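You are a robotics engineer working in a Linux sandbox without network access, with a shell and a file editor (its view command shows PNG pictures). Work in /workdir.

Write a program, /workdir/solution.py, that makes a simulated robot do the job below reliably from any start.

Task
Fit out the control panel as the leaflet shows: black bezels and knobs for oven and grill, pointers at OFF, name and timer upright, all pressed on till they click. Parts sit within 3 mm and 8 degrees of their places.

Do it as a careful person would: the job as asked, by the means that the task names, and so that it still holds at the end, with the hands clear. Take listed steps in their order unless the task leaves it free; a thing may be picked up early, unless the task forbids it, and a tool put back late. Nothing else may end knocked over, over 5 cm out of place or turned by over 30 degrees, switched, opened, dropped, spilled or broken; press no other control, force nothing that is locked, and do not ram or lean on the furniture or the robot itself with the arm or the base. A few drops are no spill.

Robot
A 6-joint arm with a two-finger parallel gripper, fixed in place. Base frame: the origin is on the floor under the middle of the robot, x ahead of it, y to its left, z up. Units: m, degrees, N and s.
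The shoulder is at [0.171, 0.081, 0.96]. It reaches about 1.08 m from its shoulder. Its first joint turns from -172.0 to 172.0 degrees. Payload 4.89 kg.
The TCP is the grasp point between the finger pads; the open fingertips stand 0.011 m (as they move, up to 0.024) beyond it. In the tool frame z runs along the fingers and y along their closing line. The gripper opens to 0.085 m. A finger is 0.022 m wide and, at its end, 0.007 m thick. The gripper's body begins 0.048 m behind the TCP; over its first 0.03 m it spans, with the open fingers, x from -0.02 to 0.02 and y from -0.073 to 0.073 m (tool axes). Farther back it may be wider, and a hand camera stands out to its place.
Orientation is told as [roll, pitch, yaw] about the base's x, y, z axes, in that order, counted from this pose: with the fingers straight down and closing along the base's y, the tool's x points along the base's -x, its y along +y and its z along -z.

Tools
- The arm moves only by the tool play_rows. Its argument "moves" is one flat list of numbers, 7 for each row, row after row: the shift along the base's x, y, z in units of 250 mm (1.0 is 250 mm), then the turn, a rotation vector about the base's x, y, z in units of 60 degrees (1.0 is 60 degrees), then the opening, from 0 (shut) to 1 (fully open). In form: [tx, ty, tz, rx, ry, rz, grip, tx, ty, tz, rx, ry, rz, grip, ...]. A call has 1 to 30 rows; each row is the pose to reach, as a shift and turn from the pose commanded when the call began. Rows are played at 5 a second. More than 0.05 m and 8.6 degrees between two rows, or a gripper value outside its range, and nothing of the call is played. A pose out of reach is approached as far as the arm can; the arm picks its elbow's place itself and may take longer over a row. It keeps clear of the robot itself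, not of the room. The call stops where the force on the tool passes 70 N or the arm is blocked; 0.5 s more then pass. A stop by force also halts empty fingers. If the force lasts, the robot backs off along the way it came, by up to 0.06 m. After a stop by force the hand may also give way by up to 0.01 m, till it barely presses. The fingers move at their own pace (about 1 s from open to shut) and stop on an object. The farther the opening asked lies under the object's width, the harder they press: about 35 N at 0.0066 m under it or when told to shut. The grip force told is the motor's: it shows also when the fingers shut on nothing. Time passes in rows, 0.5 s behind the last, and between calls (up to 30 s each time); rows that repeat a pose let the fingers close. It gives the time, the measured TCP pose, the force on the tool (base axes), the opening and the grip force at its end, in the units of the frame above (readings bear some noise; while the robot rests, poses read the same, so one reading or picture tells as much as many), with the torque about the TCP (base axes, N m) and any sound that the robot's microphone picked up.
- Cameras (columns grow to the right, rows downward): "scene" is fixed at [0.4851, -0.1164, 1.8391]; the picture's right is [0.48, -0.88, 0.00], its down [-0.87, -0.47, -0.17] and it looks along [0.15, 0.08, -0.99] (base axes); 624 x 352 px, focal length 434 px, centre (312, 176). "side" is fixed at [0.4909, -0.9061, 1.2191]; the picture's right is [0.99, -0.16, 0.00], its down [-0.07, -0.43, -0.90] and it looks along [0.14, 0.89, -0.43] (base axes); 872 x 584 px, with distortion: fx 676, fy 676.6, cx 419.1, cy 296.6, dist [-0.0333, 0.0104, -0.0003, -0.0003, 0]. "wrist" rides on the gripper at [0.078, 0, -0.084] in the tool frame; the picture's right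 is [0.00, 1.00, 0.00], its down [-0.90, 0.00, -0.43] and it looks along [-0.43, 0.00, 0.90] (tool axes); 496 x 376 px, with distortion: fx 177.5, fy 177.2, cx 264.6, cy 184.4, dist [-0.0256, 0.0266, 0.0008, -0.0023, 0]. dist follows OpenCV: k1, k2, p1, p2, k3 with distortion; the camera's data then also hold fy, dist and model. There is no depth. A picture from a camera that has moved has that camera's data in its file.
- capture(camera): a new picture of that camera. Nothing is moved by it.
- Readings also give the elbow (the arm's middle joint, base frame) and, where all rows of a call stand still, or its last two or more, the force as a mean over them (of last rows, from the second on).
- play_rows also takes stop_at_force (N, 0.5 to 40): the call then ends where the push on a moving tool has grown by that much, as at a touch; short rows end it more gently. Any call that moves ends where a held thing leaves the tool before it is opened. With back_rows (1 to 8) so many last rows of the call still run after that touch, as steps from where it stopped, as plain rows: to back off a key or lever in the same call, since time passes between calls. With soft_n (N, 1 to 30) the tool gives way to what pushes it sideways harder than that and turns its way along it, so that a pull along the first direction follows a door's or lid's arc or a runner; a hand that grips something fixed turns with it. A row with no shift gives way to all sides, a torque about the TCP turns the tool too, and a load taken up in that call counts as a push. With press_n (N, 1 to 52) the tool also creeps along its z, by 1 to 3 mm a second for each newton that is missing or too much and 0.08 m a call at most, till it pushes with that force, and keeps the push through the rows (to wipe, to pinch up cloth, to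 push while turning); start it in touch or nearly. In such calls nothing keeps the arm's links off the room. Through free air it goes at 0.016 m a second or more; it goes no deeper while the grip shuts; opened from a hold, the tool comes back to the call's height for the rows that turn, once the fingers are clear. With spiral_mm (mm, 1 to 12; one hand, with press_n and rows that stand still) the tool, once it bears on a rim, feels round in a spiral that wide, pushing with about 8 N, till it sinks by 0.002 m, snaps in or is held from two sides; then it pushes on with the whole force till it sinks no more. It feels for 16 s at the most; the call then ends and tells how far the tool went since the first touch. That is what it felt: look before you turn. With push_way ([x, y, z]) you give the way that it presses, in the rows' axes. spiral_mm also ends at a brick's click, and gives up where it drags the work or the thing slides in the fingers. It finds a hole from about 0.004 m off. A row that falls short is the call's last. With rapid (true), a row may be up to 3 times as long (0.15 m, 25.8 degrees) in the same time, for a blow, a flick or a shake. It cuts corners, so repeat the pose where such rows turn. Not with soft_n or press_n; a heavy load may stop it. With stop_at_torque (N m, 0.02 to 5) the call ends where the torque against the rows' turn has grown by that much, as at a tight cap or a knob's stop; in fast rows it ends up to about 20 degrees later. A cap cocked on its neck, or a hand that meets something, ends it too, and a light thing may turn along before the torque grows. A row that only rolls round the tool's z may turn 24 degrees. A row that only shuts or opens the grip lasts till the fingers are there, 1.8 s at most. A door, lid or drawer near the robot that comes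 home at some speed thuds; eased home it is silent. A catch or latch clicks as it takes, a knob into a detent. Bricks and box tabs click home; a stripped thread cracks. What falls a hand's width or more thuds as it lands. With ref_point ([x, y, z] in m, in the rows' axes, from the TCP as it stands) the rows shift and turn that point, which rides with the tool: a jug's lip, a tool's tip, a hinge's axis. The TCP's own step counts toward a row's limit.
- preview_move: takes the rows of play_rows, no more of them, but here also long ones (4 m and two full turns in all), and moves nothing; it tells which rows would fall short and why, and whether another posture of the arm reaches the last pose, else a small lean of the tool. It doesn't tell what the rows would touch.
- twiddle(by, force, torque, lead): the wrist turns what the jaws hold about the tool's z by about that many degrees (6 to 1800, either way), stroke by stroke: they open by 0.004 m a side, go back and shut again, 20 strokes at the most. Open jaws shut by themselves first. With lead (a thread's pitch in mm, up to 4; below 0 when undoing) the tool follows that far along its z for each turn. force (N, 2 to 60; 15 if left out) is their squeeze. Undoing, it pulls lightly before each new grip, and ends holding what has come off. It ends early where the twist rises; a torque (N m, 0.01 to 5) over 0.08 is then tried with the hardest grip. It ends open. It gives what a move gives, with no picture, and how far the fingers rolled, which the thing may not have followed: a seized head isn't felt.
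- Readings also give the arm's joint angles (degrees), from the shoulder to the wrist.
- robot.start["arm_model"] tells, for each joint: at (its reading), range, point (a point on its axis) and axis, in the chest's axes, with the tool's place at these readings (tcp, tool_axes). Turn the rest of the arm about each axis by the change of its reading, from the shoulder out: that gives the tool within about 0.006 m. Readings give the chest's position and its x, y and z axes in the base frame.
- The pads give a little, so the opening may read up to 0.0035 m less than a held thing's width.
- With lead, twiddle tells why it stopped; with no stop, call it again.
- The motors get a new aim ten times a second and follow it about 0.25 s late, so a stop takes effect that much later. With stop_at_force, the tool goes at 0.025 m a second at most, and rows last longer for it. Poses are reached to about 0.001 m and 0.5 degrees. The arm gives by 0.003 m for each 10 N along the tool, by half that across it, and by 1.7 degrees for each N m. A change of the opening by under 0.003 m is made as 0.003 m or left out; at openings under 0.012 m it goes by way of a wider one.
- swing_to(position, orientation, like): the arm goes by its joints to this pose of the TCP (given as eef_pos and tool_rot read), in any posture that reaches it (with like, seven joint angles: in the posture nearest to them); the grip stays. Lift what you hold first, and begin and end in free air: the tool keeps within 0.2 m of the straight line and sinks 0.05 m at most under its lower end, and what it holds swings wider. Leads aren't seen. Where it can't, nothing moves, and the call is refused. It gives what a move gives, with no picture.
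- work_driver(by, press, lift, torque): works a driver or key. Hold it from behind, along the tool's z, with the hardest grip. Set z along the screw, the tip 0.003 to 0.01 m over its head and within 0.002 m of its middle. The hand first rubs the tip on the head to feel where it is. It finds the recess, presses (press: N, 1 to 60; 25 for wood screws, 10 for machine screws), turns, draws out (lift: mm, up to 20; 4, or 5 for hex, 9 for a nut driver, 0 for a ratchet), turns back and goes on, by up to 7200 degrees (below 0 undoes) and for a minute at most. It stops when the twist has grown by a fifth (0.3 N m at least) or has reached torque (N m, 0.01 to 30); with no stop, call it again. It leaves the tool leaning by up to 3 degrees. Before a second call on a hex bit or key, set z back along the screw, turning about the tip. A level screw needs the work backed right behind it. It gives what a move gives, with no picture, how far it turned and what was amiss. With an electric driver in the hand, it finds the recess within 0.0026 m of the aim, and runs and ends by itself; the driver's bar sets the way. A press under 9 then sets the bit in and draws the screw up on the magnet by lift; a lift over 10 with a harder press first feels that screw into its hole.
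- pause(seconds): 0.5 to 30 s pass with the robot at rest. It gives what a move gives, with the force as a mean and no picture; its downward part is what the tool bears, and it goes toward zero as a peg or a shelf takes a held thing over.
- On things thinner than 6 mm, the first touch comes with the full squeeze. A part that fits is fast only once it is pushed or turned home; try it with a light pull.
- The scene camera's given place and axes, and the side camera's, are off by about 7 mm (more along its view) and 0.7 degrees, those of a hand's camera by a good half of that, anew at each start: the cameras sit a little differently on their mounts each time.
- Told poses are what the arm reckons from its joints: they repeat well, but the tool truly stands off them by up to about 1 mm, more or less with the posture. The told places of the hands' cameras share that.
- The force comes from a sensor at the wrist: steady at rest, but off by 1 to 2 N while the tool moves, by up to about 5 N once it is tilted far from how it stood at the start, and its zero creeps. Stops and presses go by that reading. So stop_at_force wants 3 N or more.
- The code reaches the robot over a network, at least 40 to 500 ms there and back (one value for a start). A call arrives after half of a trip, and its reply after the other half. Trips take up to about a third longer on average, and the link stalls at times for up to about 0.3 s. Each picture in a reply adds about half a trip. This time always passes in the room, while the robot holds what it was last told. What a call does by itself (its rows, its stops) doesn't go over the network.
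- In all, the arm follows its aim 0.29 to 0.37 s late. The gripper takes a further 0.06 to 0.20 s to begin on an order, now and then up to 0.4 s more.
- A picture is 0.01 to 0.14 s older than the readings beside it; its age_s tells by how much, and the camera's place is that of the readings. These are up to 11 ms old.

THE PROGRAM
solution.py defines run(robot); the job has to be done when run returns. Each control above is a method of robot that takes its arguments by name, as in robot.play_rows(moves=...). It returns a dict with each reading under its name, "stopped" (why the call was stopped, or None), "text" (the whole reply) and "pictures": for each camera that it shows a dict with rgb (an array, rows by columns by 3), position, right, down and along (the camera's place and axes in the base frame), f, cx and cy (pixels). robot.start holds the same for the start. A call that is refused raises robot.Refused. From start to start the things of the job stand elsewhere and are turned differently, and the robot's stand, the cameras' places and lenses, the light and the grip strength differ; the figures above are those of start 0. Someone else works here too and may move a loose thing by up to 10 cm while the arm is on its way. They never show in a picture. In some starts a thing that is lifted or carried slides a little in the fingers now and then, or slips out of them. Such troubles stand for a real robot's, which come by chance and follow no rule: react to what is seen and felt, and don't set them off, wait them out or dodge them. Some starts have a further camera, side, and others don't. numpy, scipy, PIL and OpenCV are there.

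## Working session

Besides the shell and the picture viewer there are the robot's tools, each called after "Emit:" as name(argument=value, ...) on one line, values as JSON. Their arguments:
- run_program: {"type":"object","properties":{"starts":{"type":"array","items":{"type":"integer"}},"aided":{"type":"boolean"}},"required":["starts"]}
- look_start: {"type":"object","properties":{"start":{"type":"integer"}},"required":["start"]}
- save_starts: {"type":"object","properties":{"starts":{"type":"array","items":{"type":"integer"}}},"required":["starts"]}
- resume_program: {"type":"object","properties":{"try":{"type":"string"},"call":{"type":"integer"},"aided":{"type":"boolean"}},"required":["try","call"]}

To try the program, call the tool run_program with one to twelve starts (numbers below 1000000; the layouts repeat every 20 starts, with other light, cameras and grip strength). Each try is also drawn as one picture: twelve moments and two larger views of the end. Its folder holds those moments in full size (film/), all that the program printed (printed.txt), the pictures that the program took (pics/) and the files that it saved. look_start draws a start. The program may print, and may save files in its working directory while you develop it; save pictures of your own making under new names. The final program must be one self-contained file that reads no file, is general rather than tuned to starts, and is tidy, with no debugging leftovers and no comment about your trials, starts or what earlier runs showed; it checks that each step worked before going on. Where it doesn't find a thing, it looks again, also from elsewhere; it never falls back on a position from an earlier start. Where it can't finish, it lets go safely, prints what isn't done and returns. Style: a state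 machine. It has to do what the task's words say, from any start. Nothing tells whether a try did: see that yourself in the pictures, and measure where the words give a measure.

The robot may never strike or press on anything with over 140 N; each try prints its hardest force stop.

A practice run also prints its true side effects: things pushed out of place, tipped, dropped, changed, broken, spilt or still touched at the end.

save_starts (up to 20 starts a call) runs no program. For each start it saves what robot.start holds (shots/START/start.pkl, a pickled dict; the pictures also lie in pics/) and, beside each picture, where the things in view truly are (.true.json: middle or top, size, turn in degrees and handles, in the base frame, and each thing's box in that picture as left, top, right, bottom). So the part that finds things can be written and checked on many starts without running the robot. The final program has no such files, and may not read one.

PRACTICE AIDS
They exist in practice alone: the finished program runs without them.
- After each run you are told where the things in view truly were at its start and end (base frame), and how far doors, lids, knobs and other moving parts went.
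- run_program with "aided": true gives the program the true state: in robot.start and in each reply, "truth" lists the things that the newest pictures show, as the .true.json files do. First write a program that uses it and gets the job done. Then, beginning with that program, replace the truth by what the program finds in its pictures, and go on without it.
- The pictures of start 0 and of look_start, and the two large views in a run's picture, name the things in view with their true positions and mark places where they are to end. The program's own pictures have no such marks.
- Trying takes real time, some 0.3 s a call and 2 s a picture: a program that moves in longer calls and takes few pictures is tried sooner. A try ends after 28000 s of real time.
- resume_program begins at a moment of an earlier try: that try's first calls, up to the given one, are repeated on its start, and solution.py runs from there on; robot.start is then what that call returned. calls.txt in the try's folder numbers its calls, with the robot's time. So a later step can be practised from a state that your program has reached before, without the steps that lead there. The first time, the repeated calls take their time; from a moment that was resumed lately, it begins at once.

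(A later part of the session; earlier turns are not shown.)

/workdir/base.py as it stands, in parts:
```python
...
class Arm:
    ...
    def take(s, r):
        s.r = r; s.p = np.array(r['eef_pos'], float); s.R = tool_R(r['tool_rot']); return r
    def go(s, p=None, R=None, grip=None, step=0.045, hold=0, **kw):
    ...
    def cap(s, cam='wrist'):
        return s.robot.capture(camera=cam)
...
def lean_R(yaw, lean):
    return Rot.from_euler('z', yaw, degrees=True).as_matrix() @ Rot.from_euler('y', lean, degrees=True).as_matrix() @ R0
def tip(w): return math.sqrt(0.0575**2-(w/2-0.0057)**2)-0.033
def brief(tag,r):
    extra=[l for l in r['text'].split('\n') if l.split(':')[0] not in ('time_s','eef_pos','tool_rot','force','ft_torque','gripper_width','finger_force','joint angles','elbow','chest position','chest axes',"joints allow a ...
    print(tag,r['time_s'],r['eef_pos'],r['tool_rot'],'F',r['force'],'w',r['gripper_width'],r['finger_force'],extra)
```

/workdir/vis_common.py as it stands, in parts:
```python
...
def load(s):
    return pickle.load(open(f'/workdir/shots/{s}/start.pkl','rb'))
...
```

View /workdir/v/a.png

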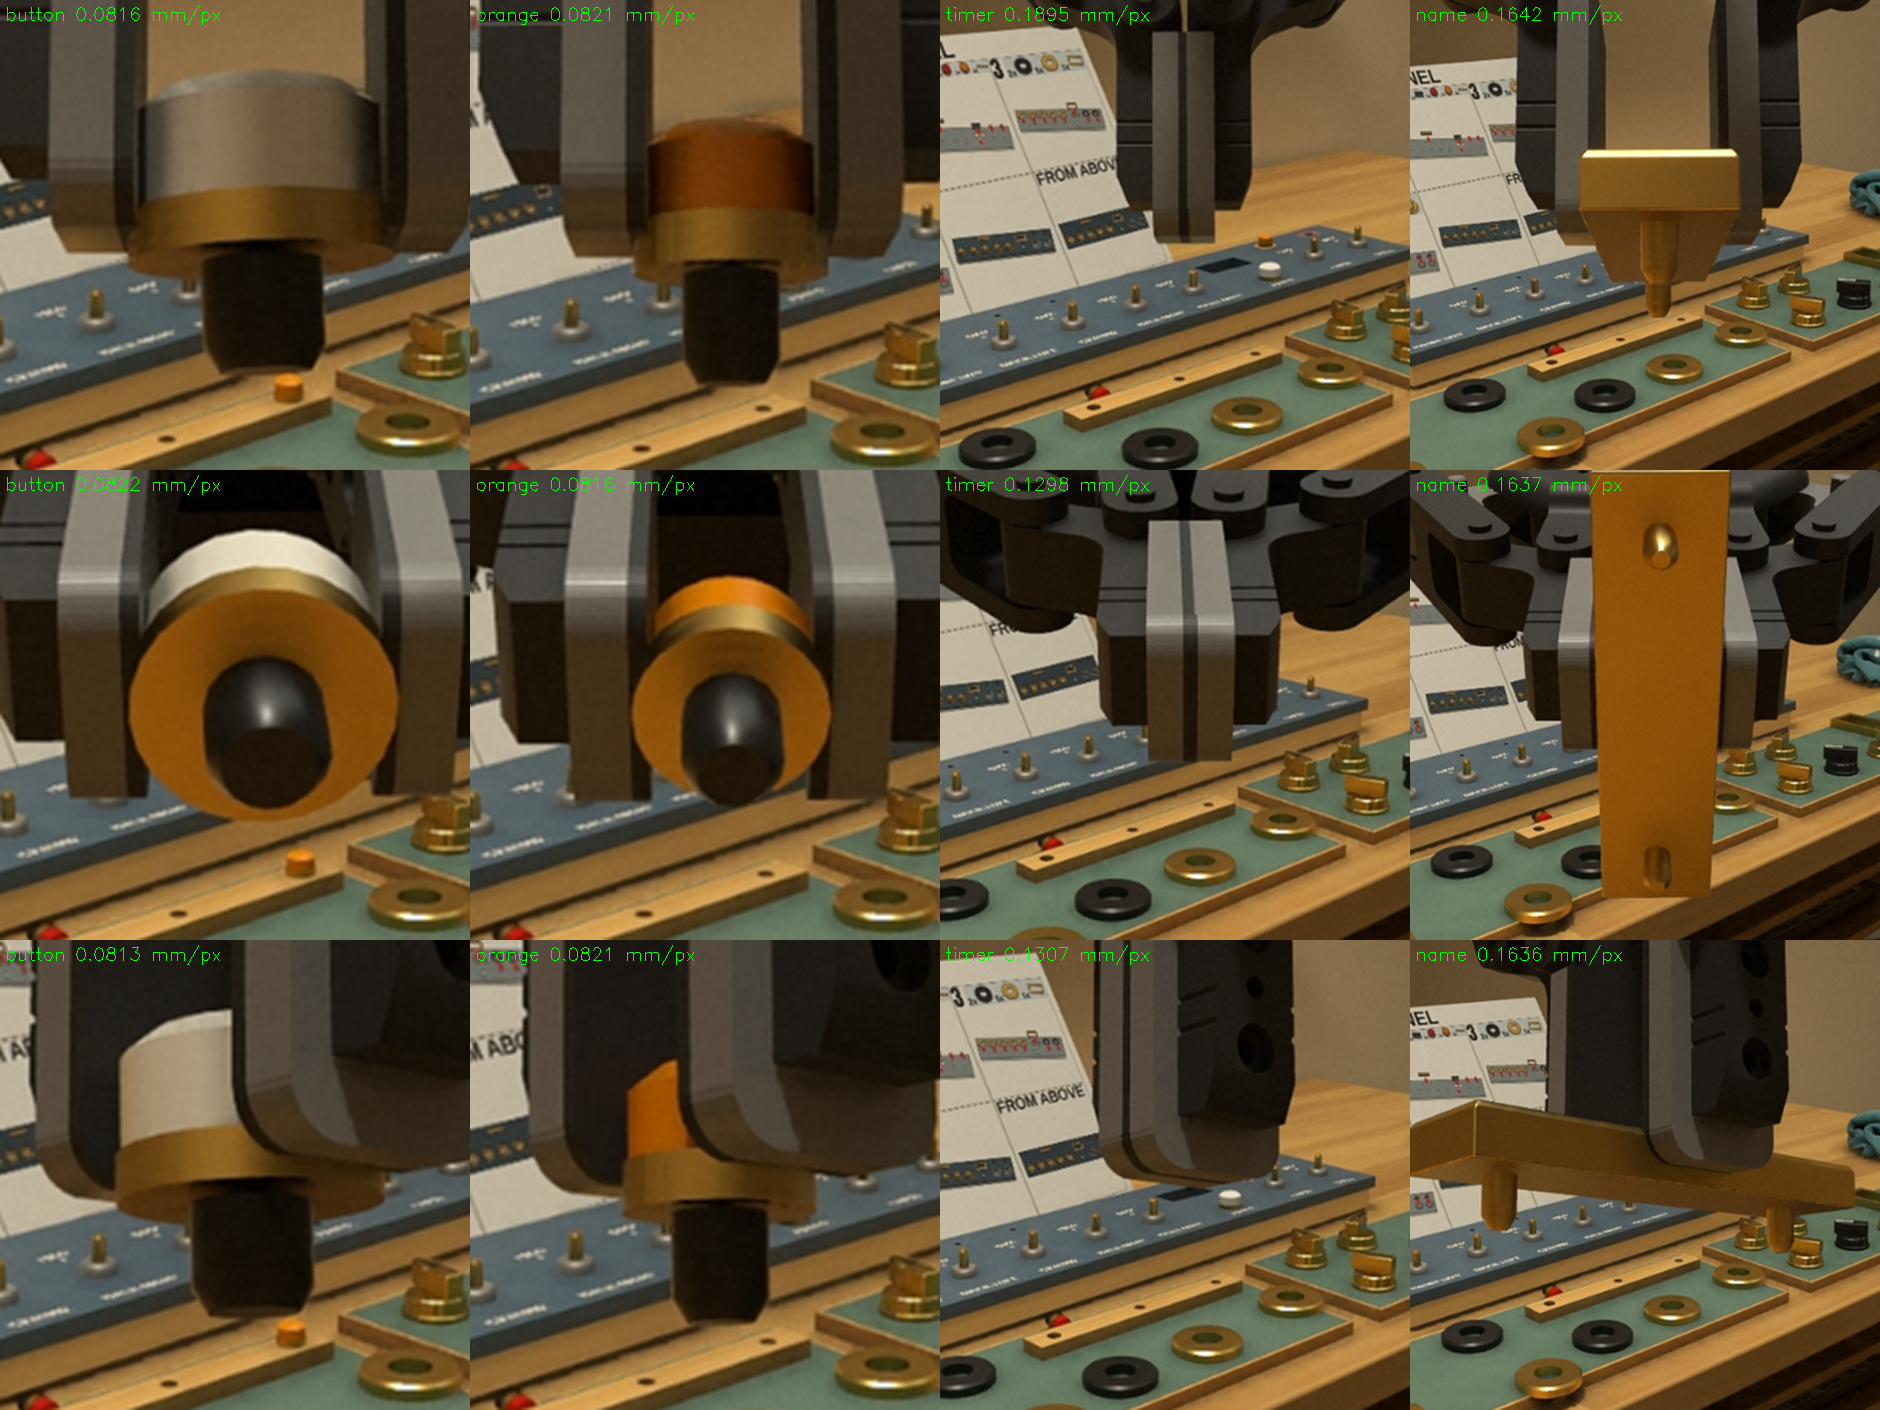

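View /workdir/v/b.png

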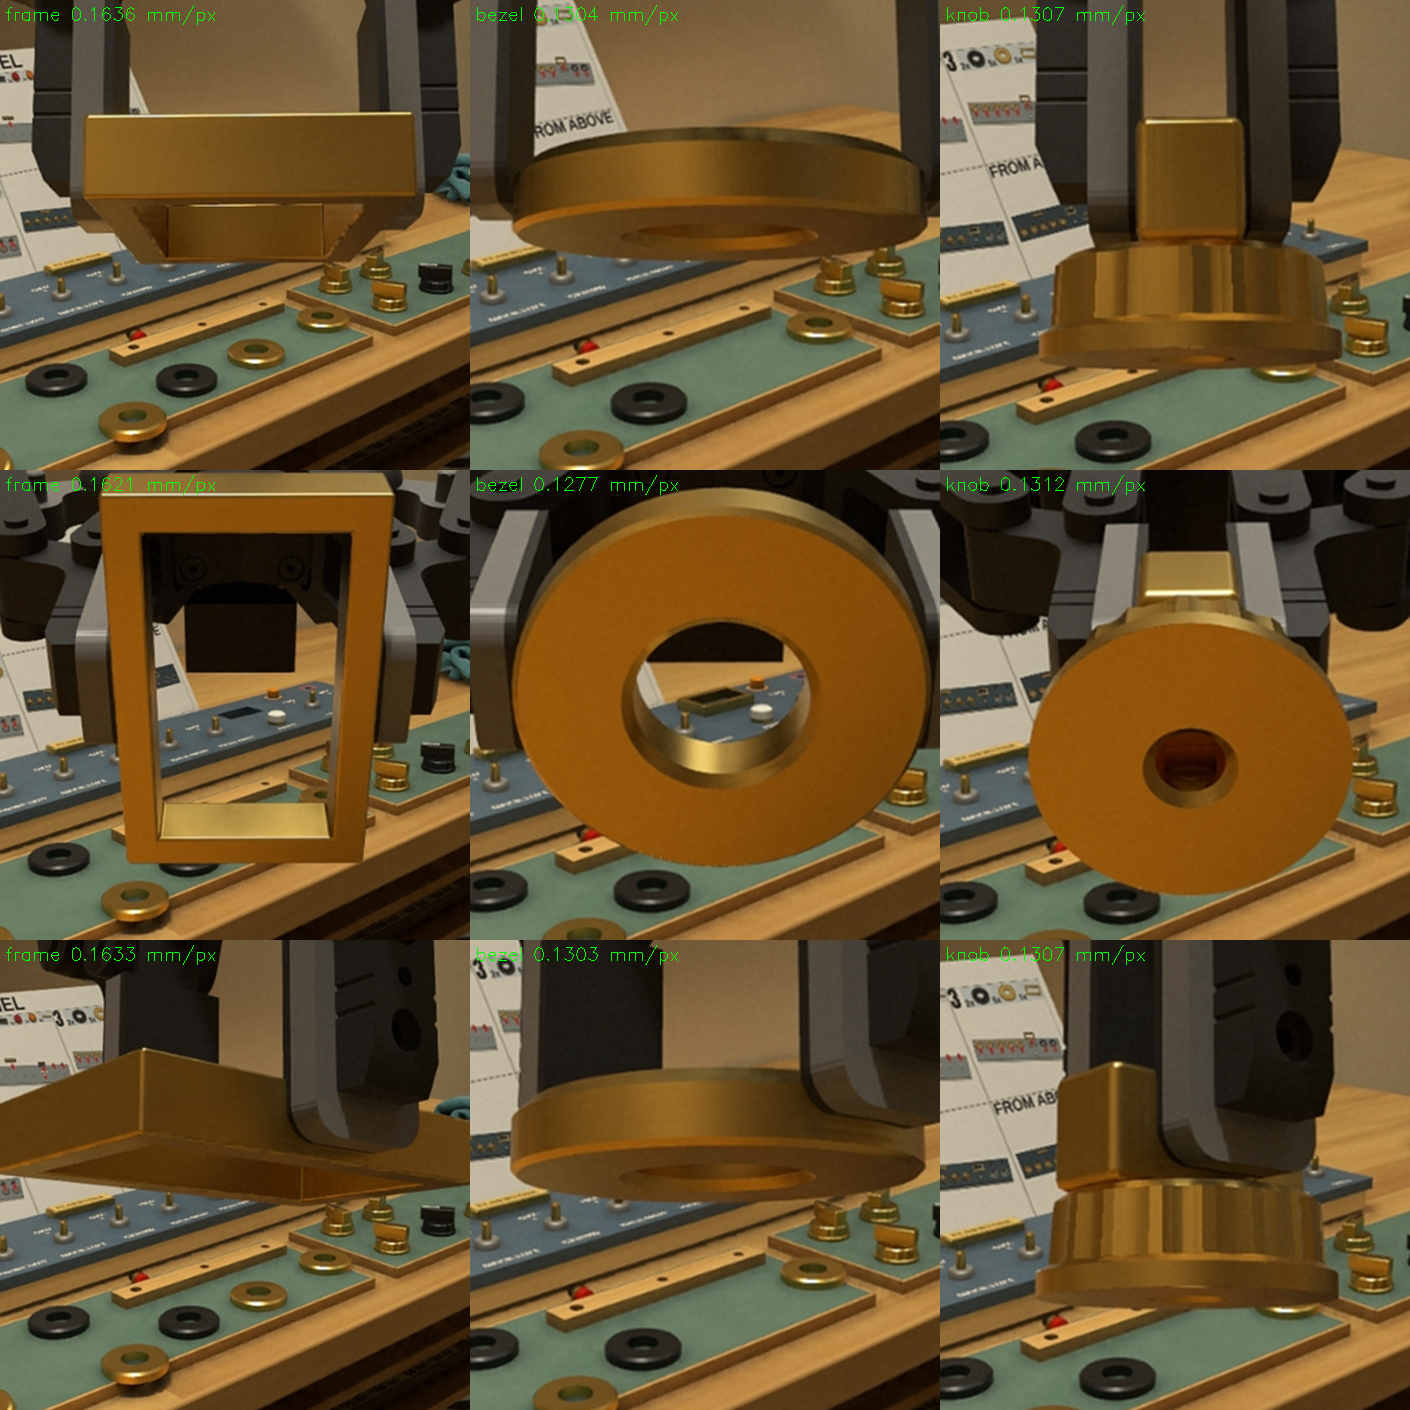

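```bash
cd /workdir; cat > t4.py <<'E'
from hand0 import *
o=pickle.load(open('runs/005_start4/out.pkl','rb')); D={c['tag']:c for c in o}
rows=[]
for n in ('orange','name','bezel','knob'):
    rows.append(np.hstack([cv2.resize(np.clip(255*(D[n+'_'+k]['rgb'][120:280,185:345]/255.)**0.75,0,255).astype(np.uint8),None,fx=2.4,fy=2.4,interpolation=cv2.INTER_CUBIC) for k in ('pre','up','over','in','done')]))
cv2.imwrite('v/a.png',np.vstack(rows)[...,::-1])
E
python3 t4.py
```

```text
(no output)
```

View /workdir/v/a.png

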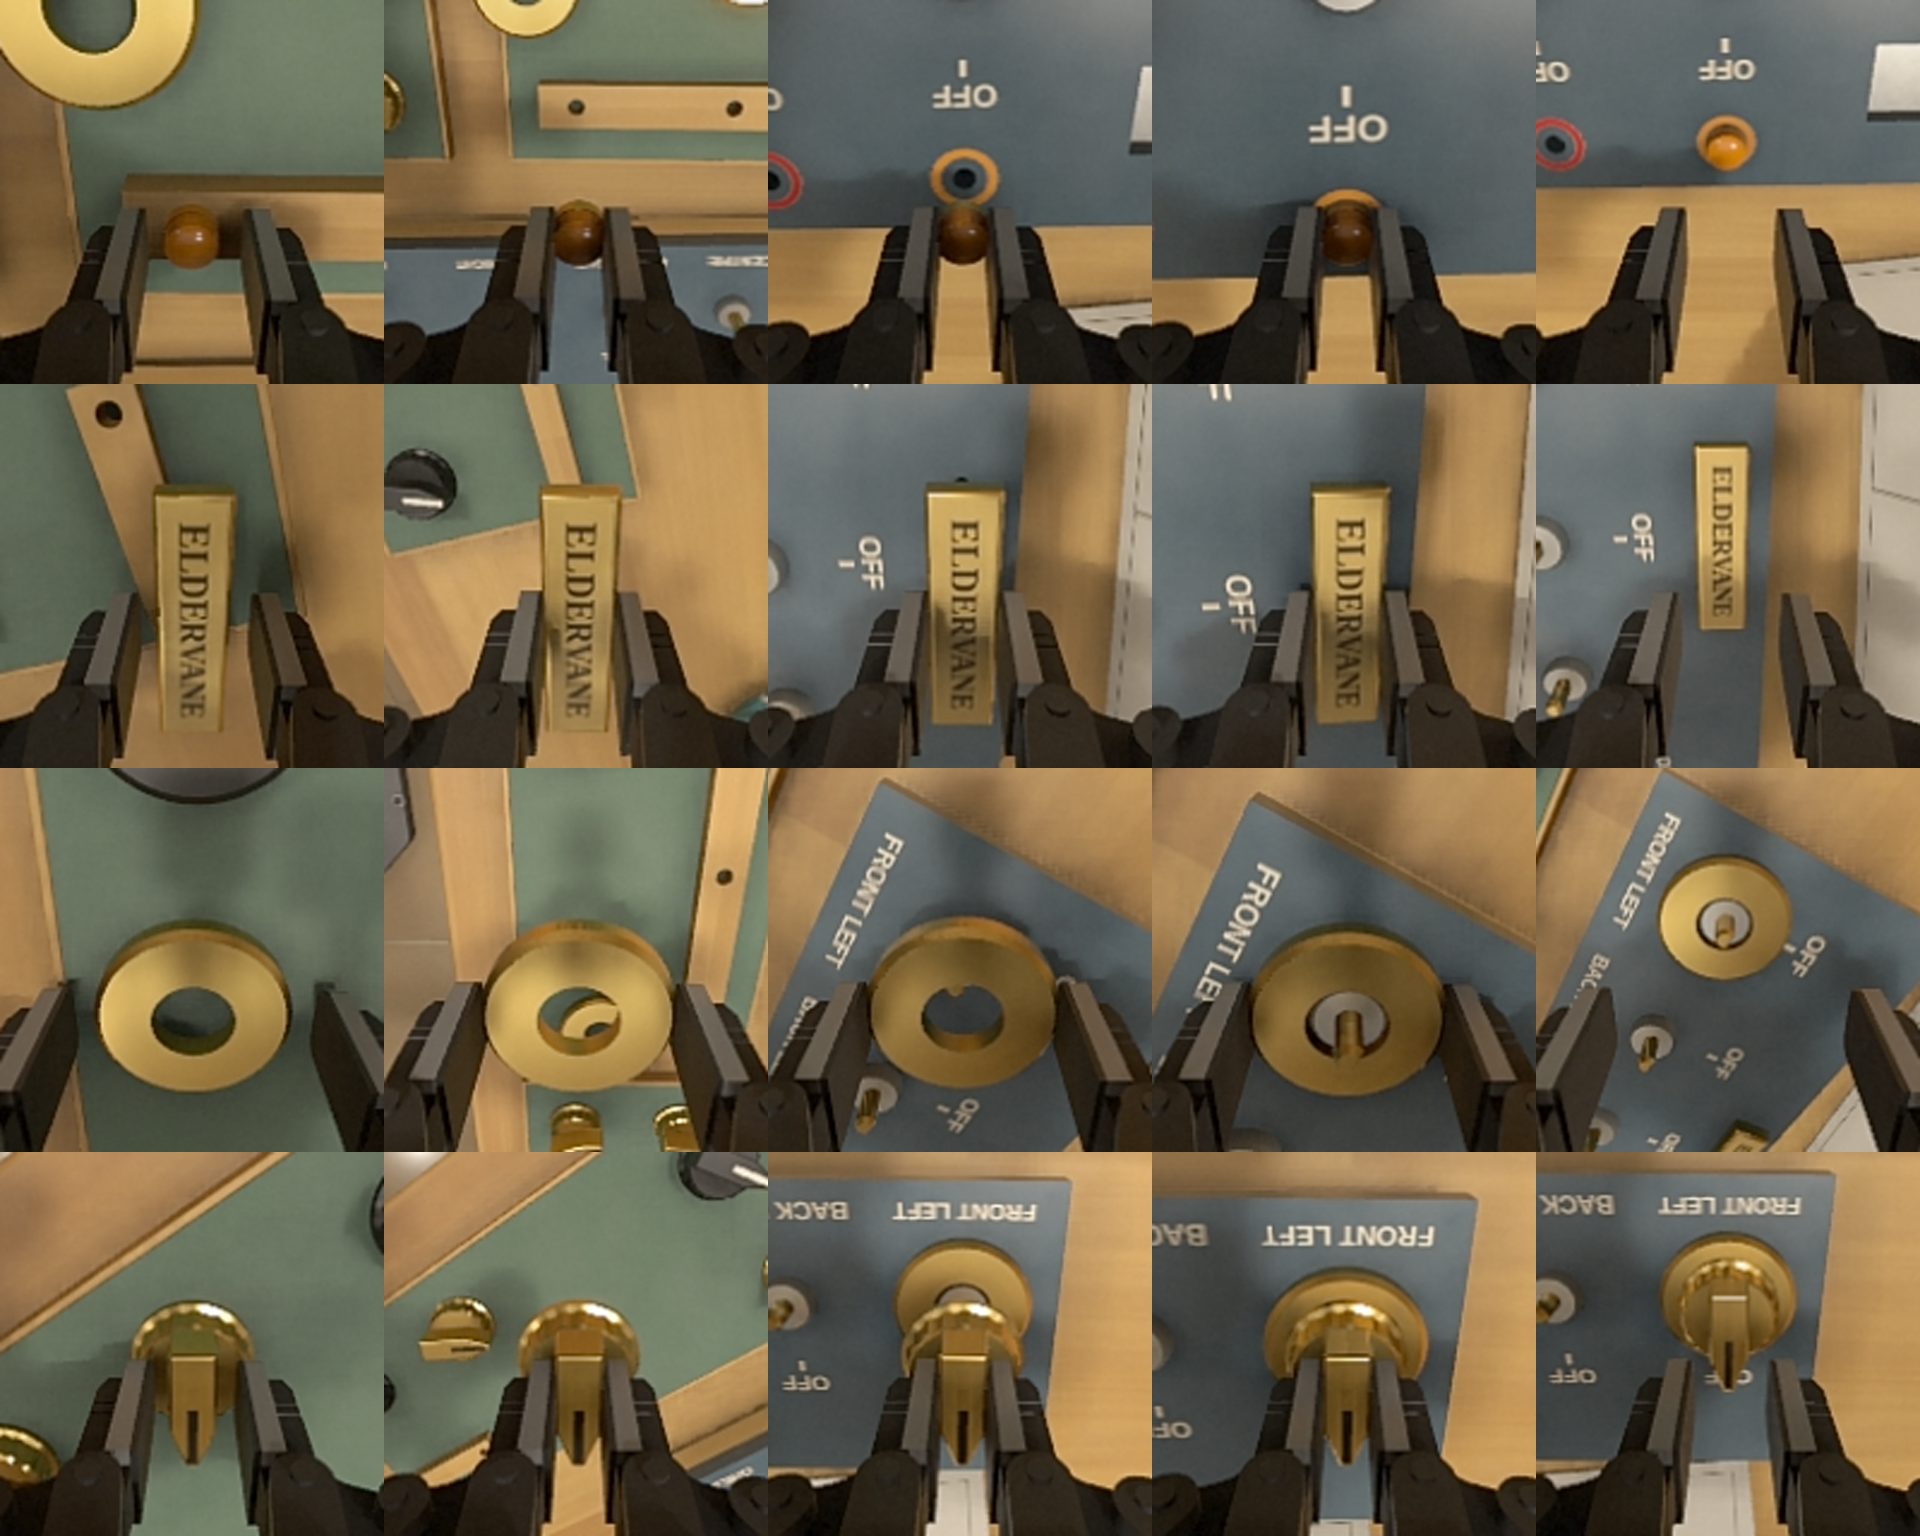

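```bash
cd /workdir; cat base.py > solution.py; cat >> solution.py <<'E'
def run(robot):
    robot.start=robot.start if 'eef_pos' in robot.start else robot.pause(seconds=0.5)
    a = Arm(robot); out=[]
    yaw0=-88.63; c,sn=math.cos(math.radians(yaw0)),math.sin(math.radians(yaw0))
    def W(u,v): u+=0.0003-0.0003; v+=0.0004-0.0008; return np.array([0.824+c*u-sn*v,-0.034+sn*u+c*v])
    def snap(tag,cam='wrist'):
        k=a.cap(cam)['pictures'][cam]; k['pose']=(a.p,a.R); k['tag']=tag; k['w']=a.r['gripper_width']; out.append(k)
    def press(name,t,top,w,yaw,forces=(4,8,12,18,26,40)):
        R=lean_R(yaw,0); a.go([*a.p[:2],0.88]); a.go([*t,0.88],R,grip=w/0.085); a.go([*t,top+tip(w)+0.008],R,hold=2)
        brief(name+' touch',a.go([*t,top+tip(w)-0.008],R,stop_at_force=3))
        for f in forces: brief(name+' %d'%f,a.take(robot.play_rows(moves=[0,0,0,0,0,0,a.grip]*6,press_n=f)))
        a.go([*t,0.86],R)
    press('name',W(-0.12,0.05),0.786,0,-88.6); snap('name')
    def job(name,xy,zt,yaw,w,uv,yawp,dz):
        R=lean_R(yaw,0); z=zt+tip(w)
        a.go([*xy,0.88],R,grip=min(1,(w+0.012)/0.085)); a.go([*xy,z],R,hold=1)
        brief(name+' shut',a.go(grip=0)); a.go([*xy,0.87]); t=W(*uv); R=lean_R(yawp,0)
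        a.go([*t,0.87],R); a.go([*t,z+dz+0.028],R,hold=1)
        r=a.go([*t,z+dz+0.001],R,stop_at_force=5); brief(name+' touch (seat %.4f)'%(z+dz),r)
        return t
    t=job('bezel',(0.612,-0.038),0.7545,0,0.054,(-0.12,-0.02),1,0.026)
    brief('open',a.go(grip=0.76)); press('bezel',t,0.787,0.03,1); snap('bezel')
    t=job('knob',(0.597,-0.378),0.768,60,0.011,(-0.12,-0.02),1.37,0.035)
    brief('open',a.go(grip=0.3)); press('knob',t,0.815,0,1); snap('knob')
    t=job('knob',(0.597,-0.126),0.768,20,0.011,(-0.05,-0.02),21.37,0.035)
    for f in (8,16,30): brief('knob20 %d'%f,a.take(robot.play_rows(moves=[0,0,0,0,0,0,a.grip]*6,press_n=f)))
    brief('open',a.go(grip=0.3)); a.go([*t,0.87]); snap('knob20')
    pickle.dump(out,open('out.pkl','wb'))
E
tail -2 runs/005_start4/calls.txt
```

```text
167 312.7 s play_rows
168 312.9 s capture
```

Emit:
resume_program(try="005_start4", call=167)

```text
start 4: the program ran to its end; ended at 426 s after 65 calls; force stops 0; side effects: cp timer on the floor; picture: runs/006_start4/film.png
truly, at the start (base frame, m): blue control panel middle [0.824, -0.034, 0.77], turned -89.0 degrees; brass bezel middle [0.573, 0.367, 0.755], turned -81.0 degrees; brass bezel middle [0.566, 0.235, 0.756], turned -99.0 degrees; brass bezel middle [0.596, 0.071, 0.756], turned -90.0 degrees; brass bezel middle [0.612, -0.038, 0.756], turned -28.0 degrees; brass bezel middle [0.708, 0.358, 0.754], turned -34.0 degrees; black bezel middle [0.596, 0.155, 0.756], turned -90.0 degrees; black bezel middle [0.674, 0.239, 0.756], turned -90.0 degrees; timer module middle [0.674, -0.283, 0.763], turned -90.0 degrees; brass pointer knob middle [0.597, -0.126, 0.766], turned -70.0 degrees; brass pointer knob middle [0.597, -0.295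, 0.766], turned -125.0 degrees; brass pointer knob middle [0.597, -0.378, 0.766], turned -30.0 degrees; brass pointer knob middle [0.675, -0.127, 0.766], turned -100.0 degrees; brass pointer knob middle [0.674, -0.2, 0.766], turned -160.0 degrees; black pointer knob middle [0.597, -0.21, 0.766], turned -55.0 degrees; black pointer knob middle [0.597, -0.463, 0.766], turned -110.0 degrees
truly, at the end (base frame, m): blue control panel middle [0.824, -0.034, 0.77], turned -89.0 degrees; brass bezel middle [0.573, 0.367, 0.755], turned -81.0 degrees; brass bezel middle [0.566, 0.235, 0.756], turned -99.0 degrees; brass bezel middle [0.796, 0.225, 0.782], turned -67.0 degrees; brass bezel middle [0.8, 0.085, 0.782], turned -27.0 degrees; brass bezel middle [0.708, 0.358, 0.754], turned -34.0 degrees; black bezel middle [0.596, 0.155, 0.756], turned -90.0 degrees; black bezel middle [0.674, 0.239, 0.756], turned -90.0 degrees; timer module middle [0.51, 0.635, 0.015], turned 76.0 degrees; brass pointer knob middle [0.803, 0.015, 0.809], turned -69.0 degrees; brass pointer knob middle [0.797, 0.225, 0.801], turned -89.0 degrees; brass pointer knob middle [0.801, 0.085, 0.801], turned -89.0 degrees; brass pointer knob middle [0.675, -0.127, 0.766], turned -100.0 degrees; brass pointer knob middle [0.674, -0.2, 0.766], turned -160.0 degrees; black pointer knob middle [0.597, -0.21, 0.766], turned -55.0 degrees; black pointer knob middle [0.597, -0.463, 0.766], turned -110.0 degrees
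105] [0.0, -0.2, 1.1] F [-10.2, 0.3, 38.2] w 0.0289 8.7 ['mean force: [-10.01, 0.35, 37.55]']
knob shut 375.3 [0.5972, -0.3783, 0.7932] [0.2, 0.4, 59.9] F [0.0, -0.2, 0.7] w 0.0127 37.3 ['mean force: [0.13, -0.14, 0.61]']
knob touch (seat 0.8275) 385.0 [0.8001, 0.0855, 0.8298] [0.0, -0.3, 1.2] F [0.5, -0.7, 0.2] w 0.0127 37.6 ["stopped in row 1: the force on the tool changed by as much as was asked; the commanded pose now lies on the row's line, as far along as the tool got"]
open 386.3 [0.8001, 0.0855, 0.8297] [0.0, -0.3, 1.2] F [0.0, -0.4, 0.3] w 0.026 0.0 ['mean force: [0.23, -0.42, 0.24]']
knob touch 391.4 [0.8005, 0.0853, 0.8406] [0.0, 0.1, 0.7] F [0.2, -0.3, 1.2] w 0.0 28.1 ["stopped in row 1: the force on the tool changed by as much as was asked; the commanded pose now lies on the row's line, as far along as the tool got"]
knob 4 393.4 [0.8006, 0.0853, 0.8405] [0.0, 0.1, 0.7] F [-0.5, -0.2, 4.8] w 0.0 28.3 ['mean force: [-0.48, -0.21, 3.78]']
knob 8 395.5 [0.8007, 0.0853, 0.8405] [0.0, 0.1, 0.7] F [-1.7, -0.2, 8.8] w 0.0 28.1 ['mean force: [-1.48, -0.23, 7.57]']
knob 12 397.5 [0.8007, 0.0852, 0.8404] [0.0, 0.1, 0.7] F [-2.4, -0.3, 11.1] w 0.0 27.5 ['mean force: [-2.45, -0.15, 11.17]']
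knob 18 399.5 [0.8007, 0.0852, 0.8403] [0.0, 0.1, 0.7] F [-3.7, -0.2, 17.0] w 0.0 28.6 ['mean force: [-3.81, -0.09, 16.68]']
knob 26 401.5 [0.8005, 0.085, 0.8395] [-0.1, -0.1, 0.8] F [-6.4, 0.4, 26.4] w 0.0 28.5 ['mean force: [-6.04, -0.31, 24.33]', 'heard: snap']
knob 40 403.6 [0.8005, 0.085, 0.8395] [-0.1, -0.2, 0.8] F [-10.4, 0.2, 40.3] w 0.0 27.9 ['mean force: [-9.55, -0.2, 37.91]']
knob shut 410.2 [0.5975, -0.1262, 0.7927] [-0.2, 0.2, 20.3] F [-0.1, 0.0, 0.0] w 0.0127 37.4 ['mean force: [-0.21, 0.09, -0.06]']
knob touch (seat 0.8275) 416.8 [0.8028, 0.0154, 0.8361] [0.0, -0.2, 21.6] F [0.1, -0.3, 0.7] w 0.0127 38.4 ["stopped in row 1: the force on the tool changed by as much as was asked; the commanded pose now lies on the row's line, as far along as the tool got"]
knob20 8 418.9 [0.8028, 0.0154, 0.836] [0.1, -0.2, 21.6] F [-1.6, 0.2, 6.0] w 0.0127 38.1 ['mean force: [-1.48, 0.11, 6.35]']
knob20 16 420.9 [0.8028, 0.0154, 0.836] [0.1, -0.2, 21.5] F [-4.0, 0.3, 15.5] w 0.0127 37.6 ['mean force: [-3.48, 0.35, 14.1]']
knob20 30 423.1 [0.8032, 0.0155, 0.8353] [0.1, -0.3, 21.5] F [-6.4, 0.6, 28.7] w 0.0133 37.3 ['mean force: [-6.34, 0.55, 26.78]']
open 425.2 [0.8033, 0.0155, 0.8353] [0.1, -0.2, 21.5] F [-0.4, -0.1, -0.3] w 0.026 0.0 ['mean force: [-0.07, -0.18, -0.15]']
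```

```bash
cd /workdir; head -12 $(ls -d runs/006*)/printed.txt | cut -c1-250
```

```text
name touch 320.7 [0.8711, 0.0873, 0.8113] [-0.1, -0.1, -88.4] F [0.5, -0.2, 1.7] w 0.0 27.1 ["stopped in row 1: the force on the tool changed by as much as was asked; the commanded pose now lies on the row's line, as far along as the tool got"]
name 4 322.7 [0.8711, 0.0873, 0.8113] [-0.1, -0.1, -88.4] F [0.0, -0.3, 2.7] w 0.0 28.0 ['mean force: [-0.32, -0.2, 3.35]']
name 8 324.8 [0.8712, 0.0873, 0.8112] [0.0, -0.1, -88.3] F [-1.5, -0.4, 8.3] w 0.0 28.3 ['mean force: [-1.34, -0.21, 7.32]']
name 12 326.8 [0.8712, 0.0873, 0.8111] [0.0, -0.1, -88.2] F [-2.5, -0.4, 12.2] w 0.0 28.0 ['mean force: [-2.51, -0.26, 11.2]']
name 18 328.8 [0.8713, 0.0873, 0.811] [0.0, -0.1, -88.3] F [-5.3, -0.4, 19.3] w 0.0 27.7 ['mean force: [-4.33, -0.23, 17.2]']
name 26 330.9 [0.871, 0.0872, 0.8101] [0.1, -0.1, -88.3] F [-7.5, -0.4, 25.2] w 0.0 28.0 ['mean force: [-6.89, -0.26, 23.93]', 'heard: snap']
name 40 332.9 [0.8709, 0.0872, 0.8101] [0.2, -0.1, -88.3] F [-11.9, -0.3, 41.5] w 0.0 27.8 ['mean force: [-11.05, -0.26, 37.72]']
bezel shut 341.5 [0.6121, -0.0378, 0.7747] [-0.2, 0.2, 0.4] F [0.1, 0.0, 0.3] w 0.0541 37.4 ['mean force: [0.2, -0.14, 0.39]']
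bezel touch (seat 0.8009) 348.1 [0.8003, 0.0849, 0.8019] [0.4, 0.1, 1.2] F [-1.7, 0.9, -0.5] w 0.0541 37.2 []
open 349.6 [0.801, 0.0848, 0.8017] [0.4, 0.0, 1.2] F [-0.1, 0.4, -0.3] w 0.0647 0.1 ['mean force: [-0.25, 0.24, 0.03]']
bezel touch 355.6 [0.8006, 0.0847, 0.8105] [0.0, 0.1, 1.0] F [0.2, 0.2, 1.0] w 0.0299 0.1 ["stopped in row 1: the force on the tool changed by as much as was asked; the commanded pose now lies on the row's line, as far along as the tool got"]
bezel 4 357.7 [0.8005, 0.0847, 0.8105] [0.0, 0.0, 1.0] F [-1.1, -0.4, 4.7] w 0.0299 0.6 ['mean force: [-0.91, -0.27, 3.84]']
```

```bash
cd /workdir; sed -n 13,18p runs/006*/printed.txt | cut -c1-200; grep -c . runs/006*/calls.txt
```

```text
bezel 8 359.7 [0.8005, 0.0847, 0.8105] [0.0, 0.0, 1.0] F [-1.5, -0.4, 6.9] w 0.0299 0.6 ['mean force: [-1.82, -0.19, 7.08]']
bezel 12 361.7 [0.8005, 0.0847, 0.8104] [0.0, 0.0, 1.0] F [-3.1, 0.0, 12.7] w 0.0299 0.9 ['mean force: [-3.05, -0.06, 11.38]']
bezel 18 363.7 [0.8005, 0.0849, 0.8104] [-0.1, 0.0, 1.0] F [-5.3, 0.3, 18.8] w 0.0304 1.7 ['mean force: [-4.68, 0.07, 17.22]']
bezel 26 365.8 [0.8005, 0.0849, 0.8103] [-0.1, -0.1, 1.0] F [-6.5, 0.3, 24.6] w 0.0304 3.3 ['mean force: [-6.7, 0.17, 24.49]']
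bezel 40 367.8 [0.8006, 0.0852, 0.8105] [0.0, -0.2, 1.1] F [-10.2, 0.3, 38.2] w 0.0289 8.7 ['mean force: [-10.01, 0.35, 37.55]']
knob shut 375.3 [0.5972, -0.3783, 0.7932] [0.2, 0.4, 59.9] F [0.0, -0.2, 0.7] w 0.0127 37.3 ['mean force: [0.13, -0.14, 0.61]']
232
```

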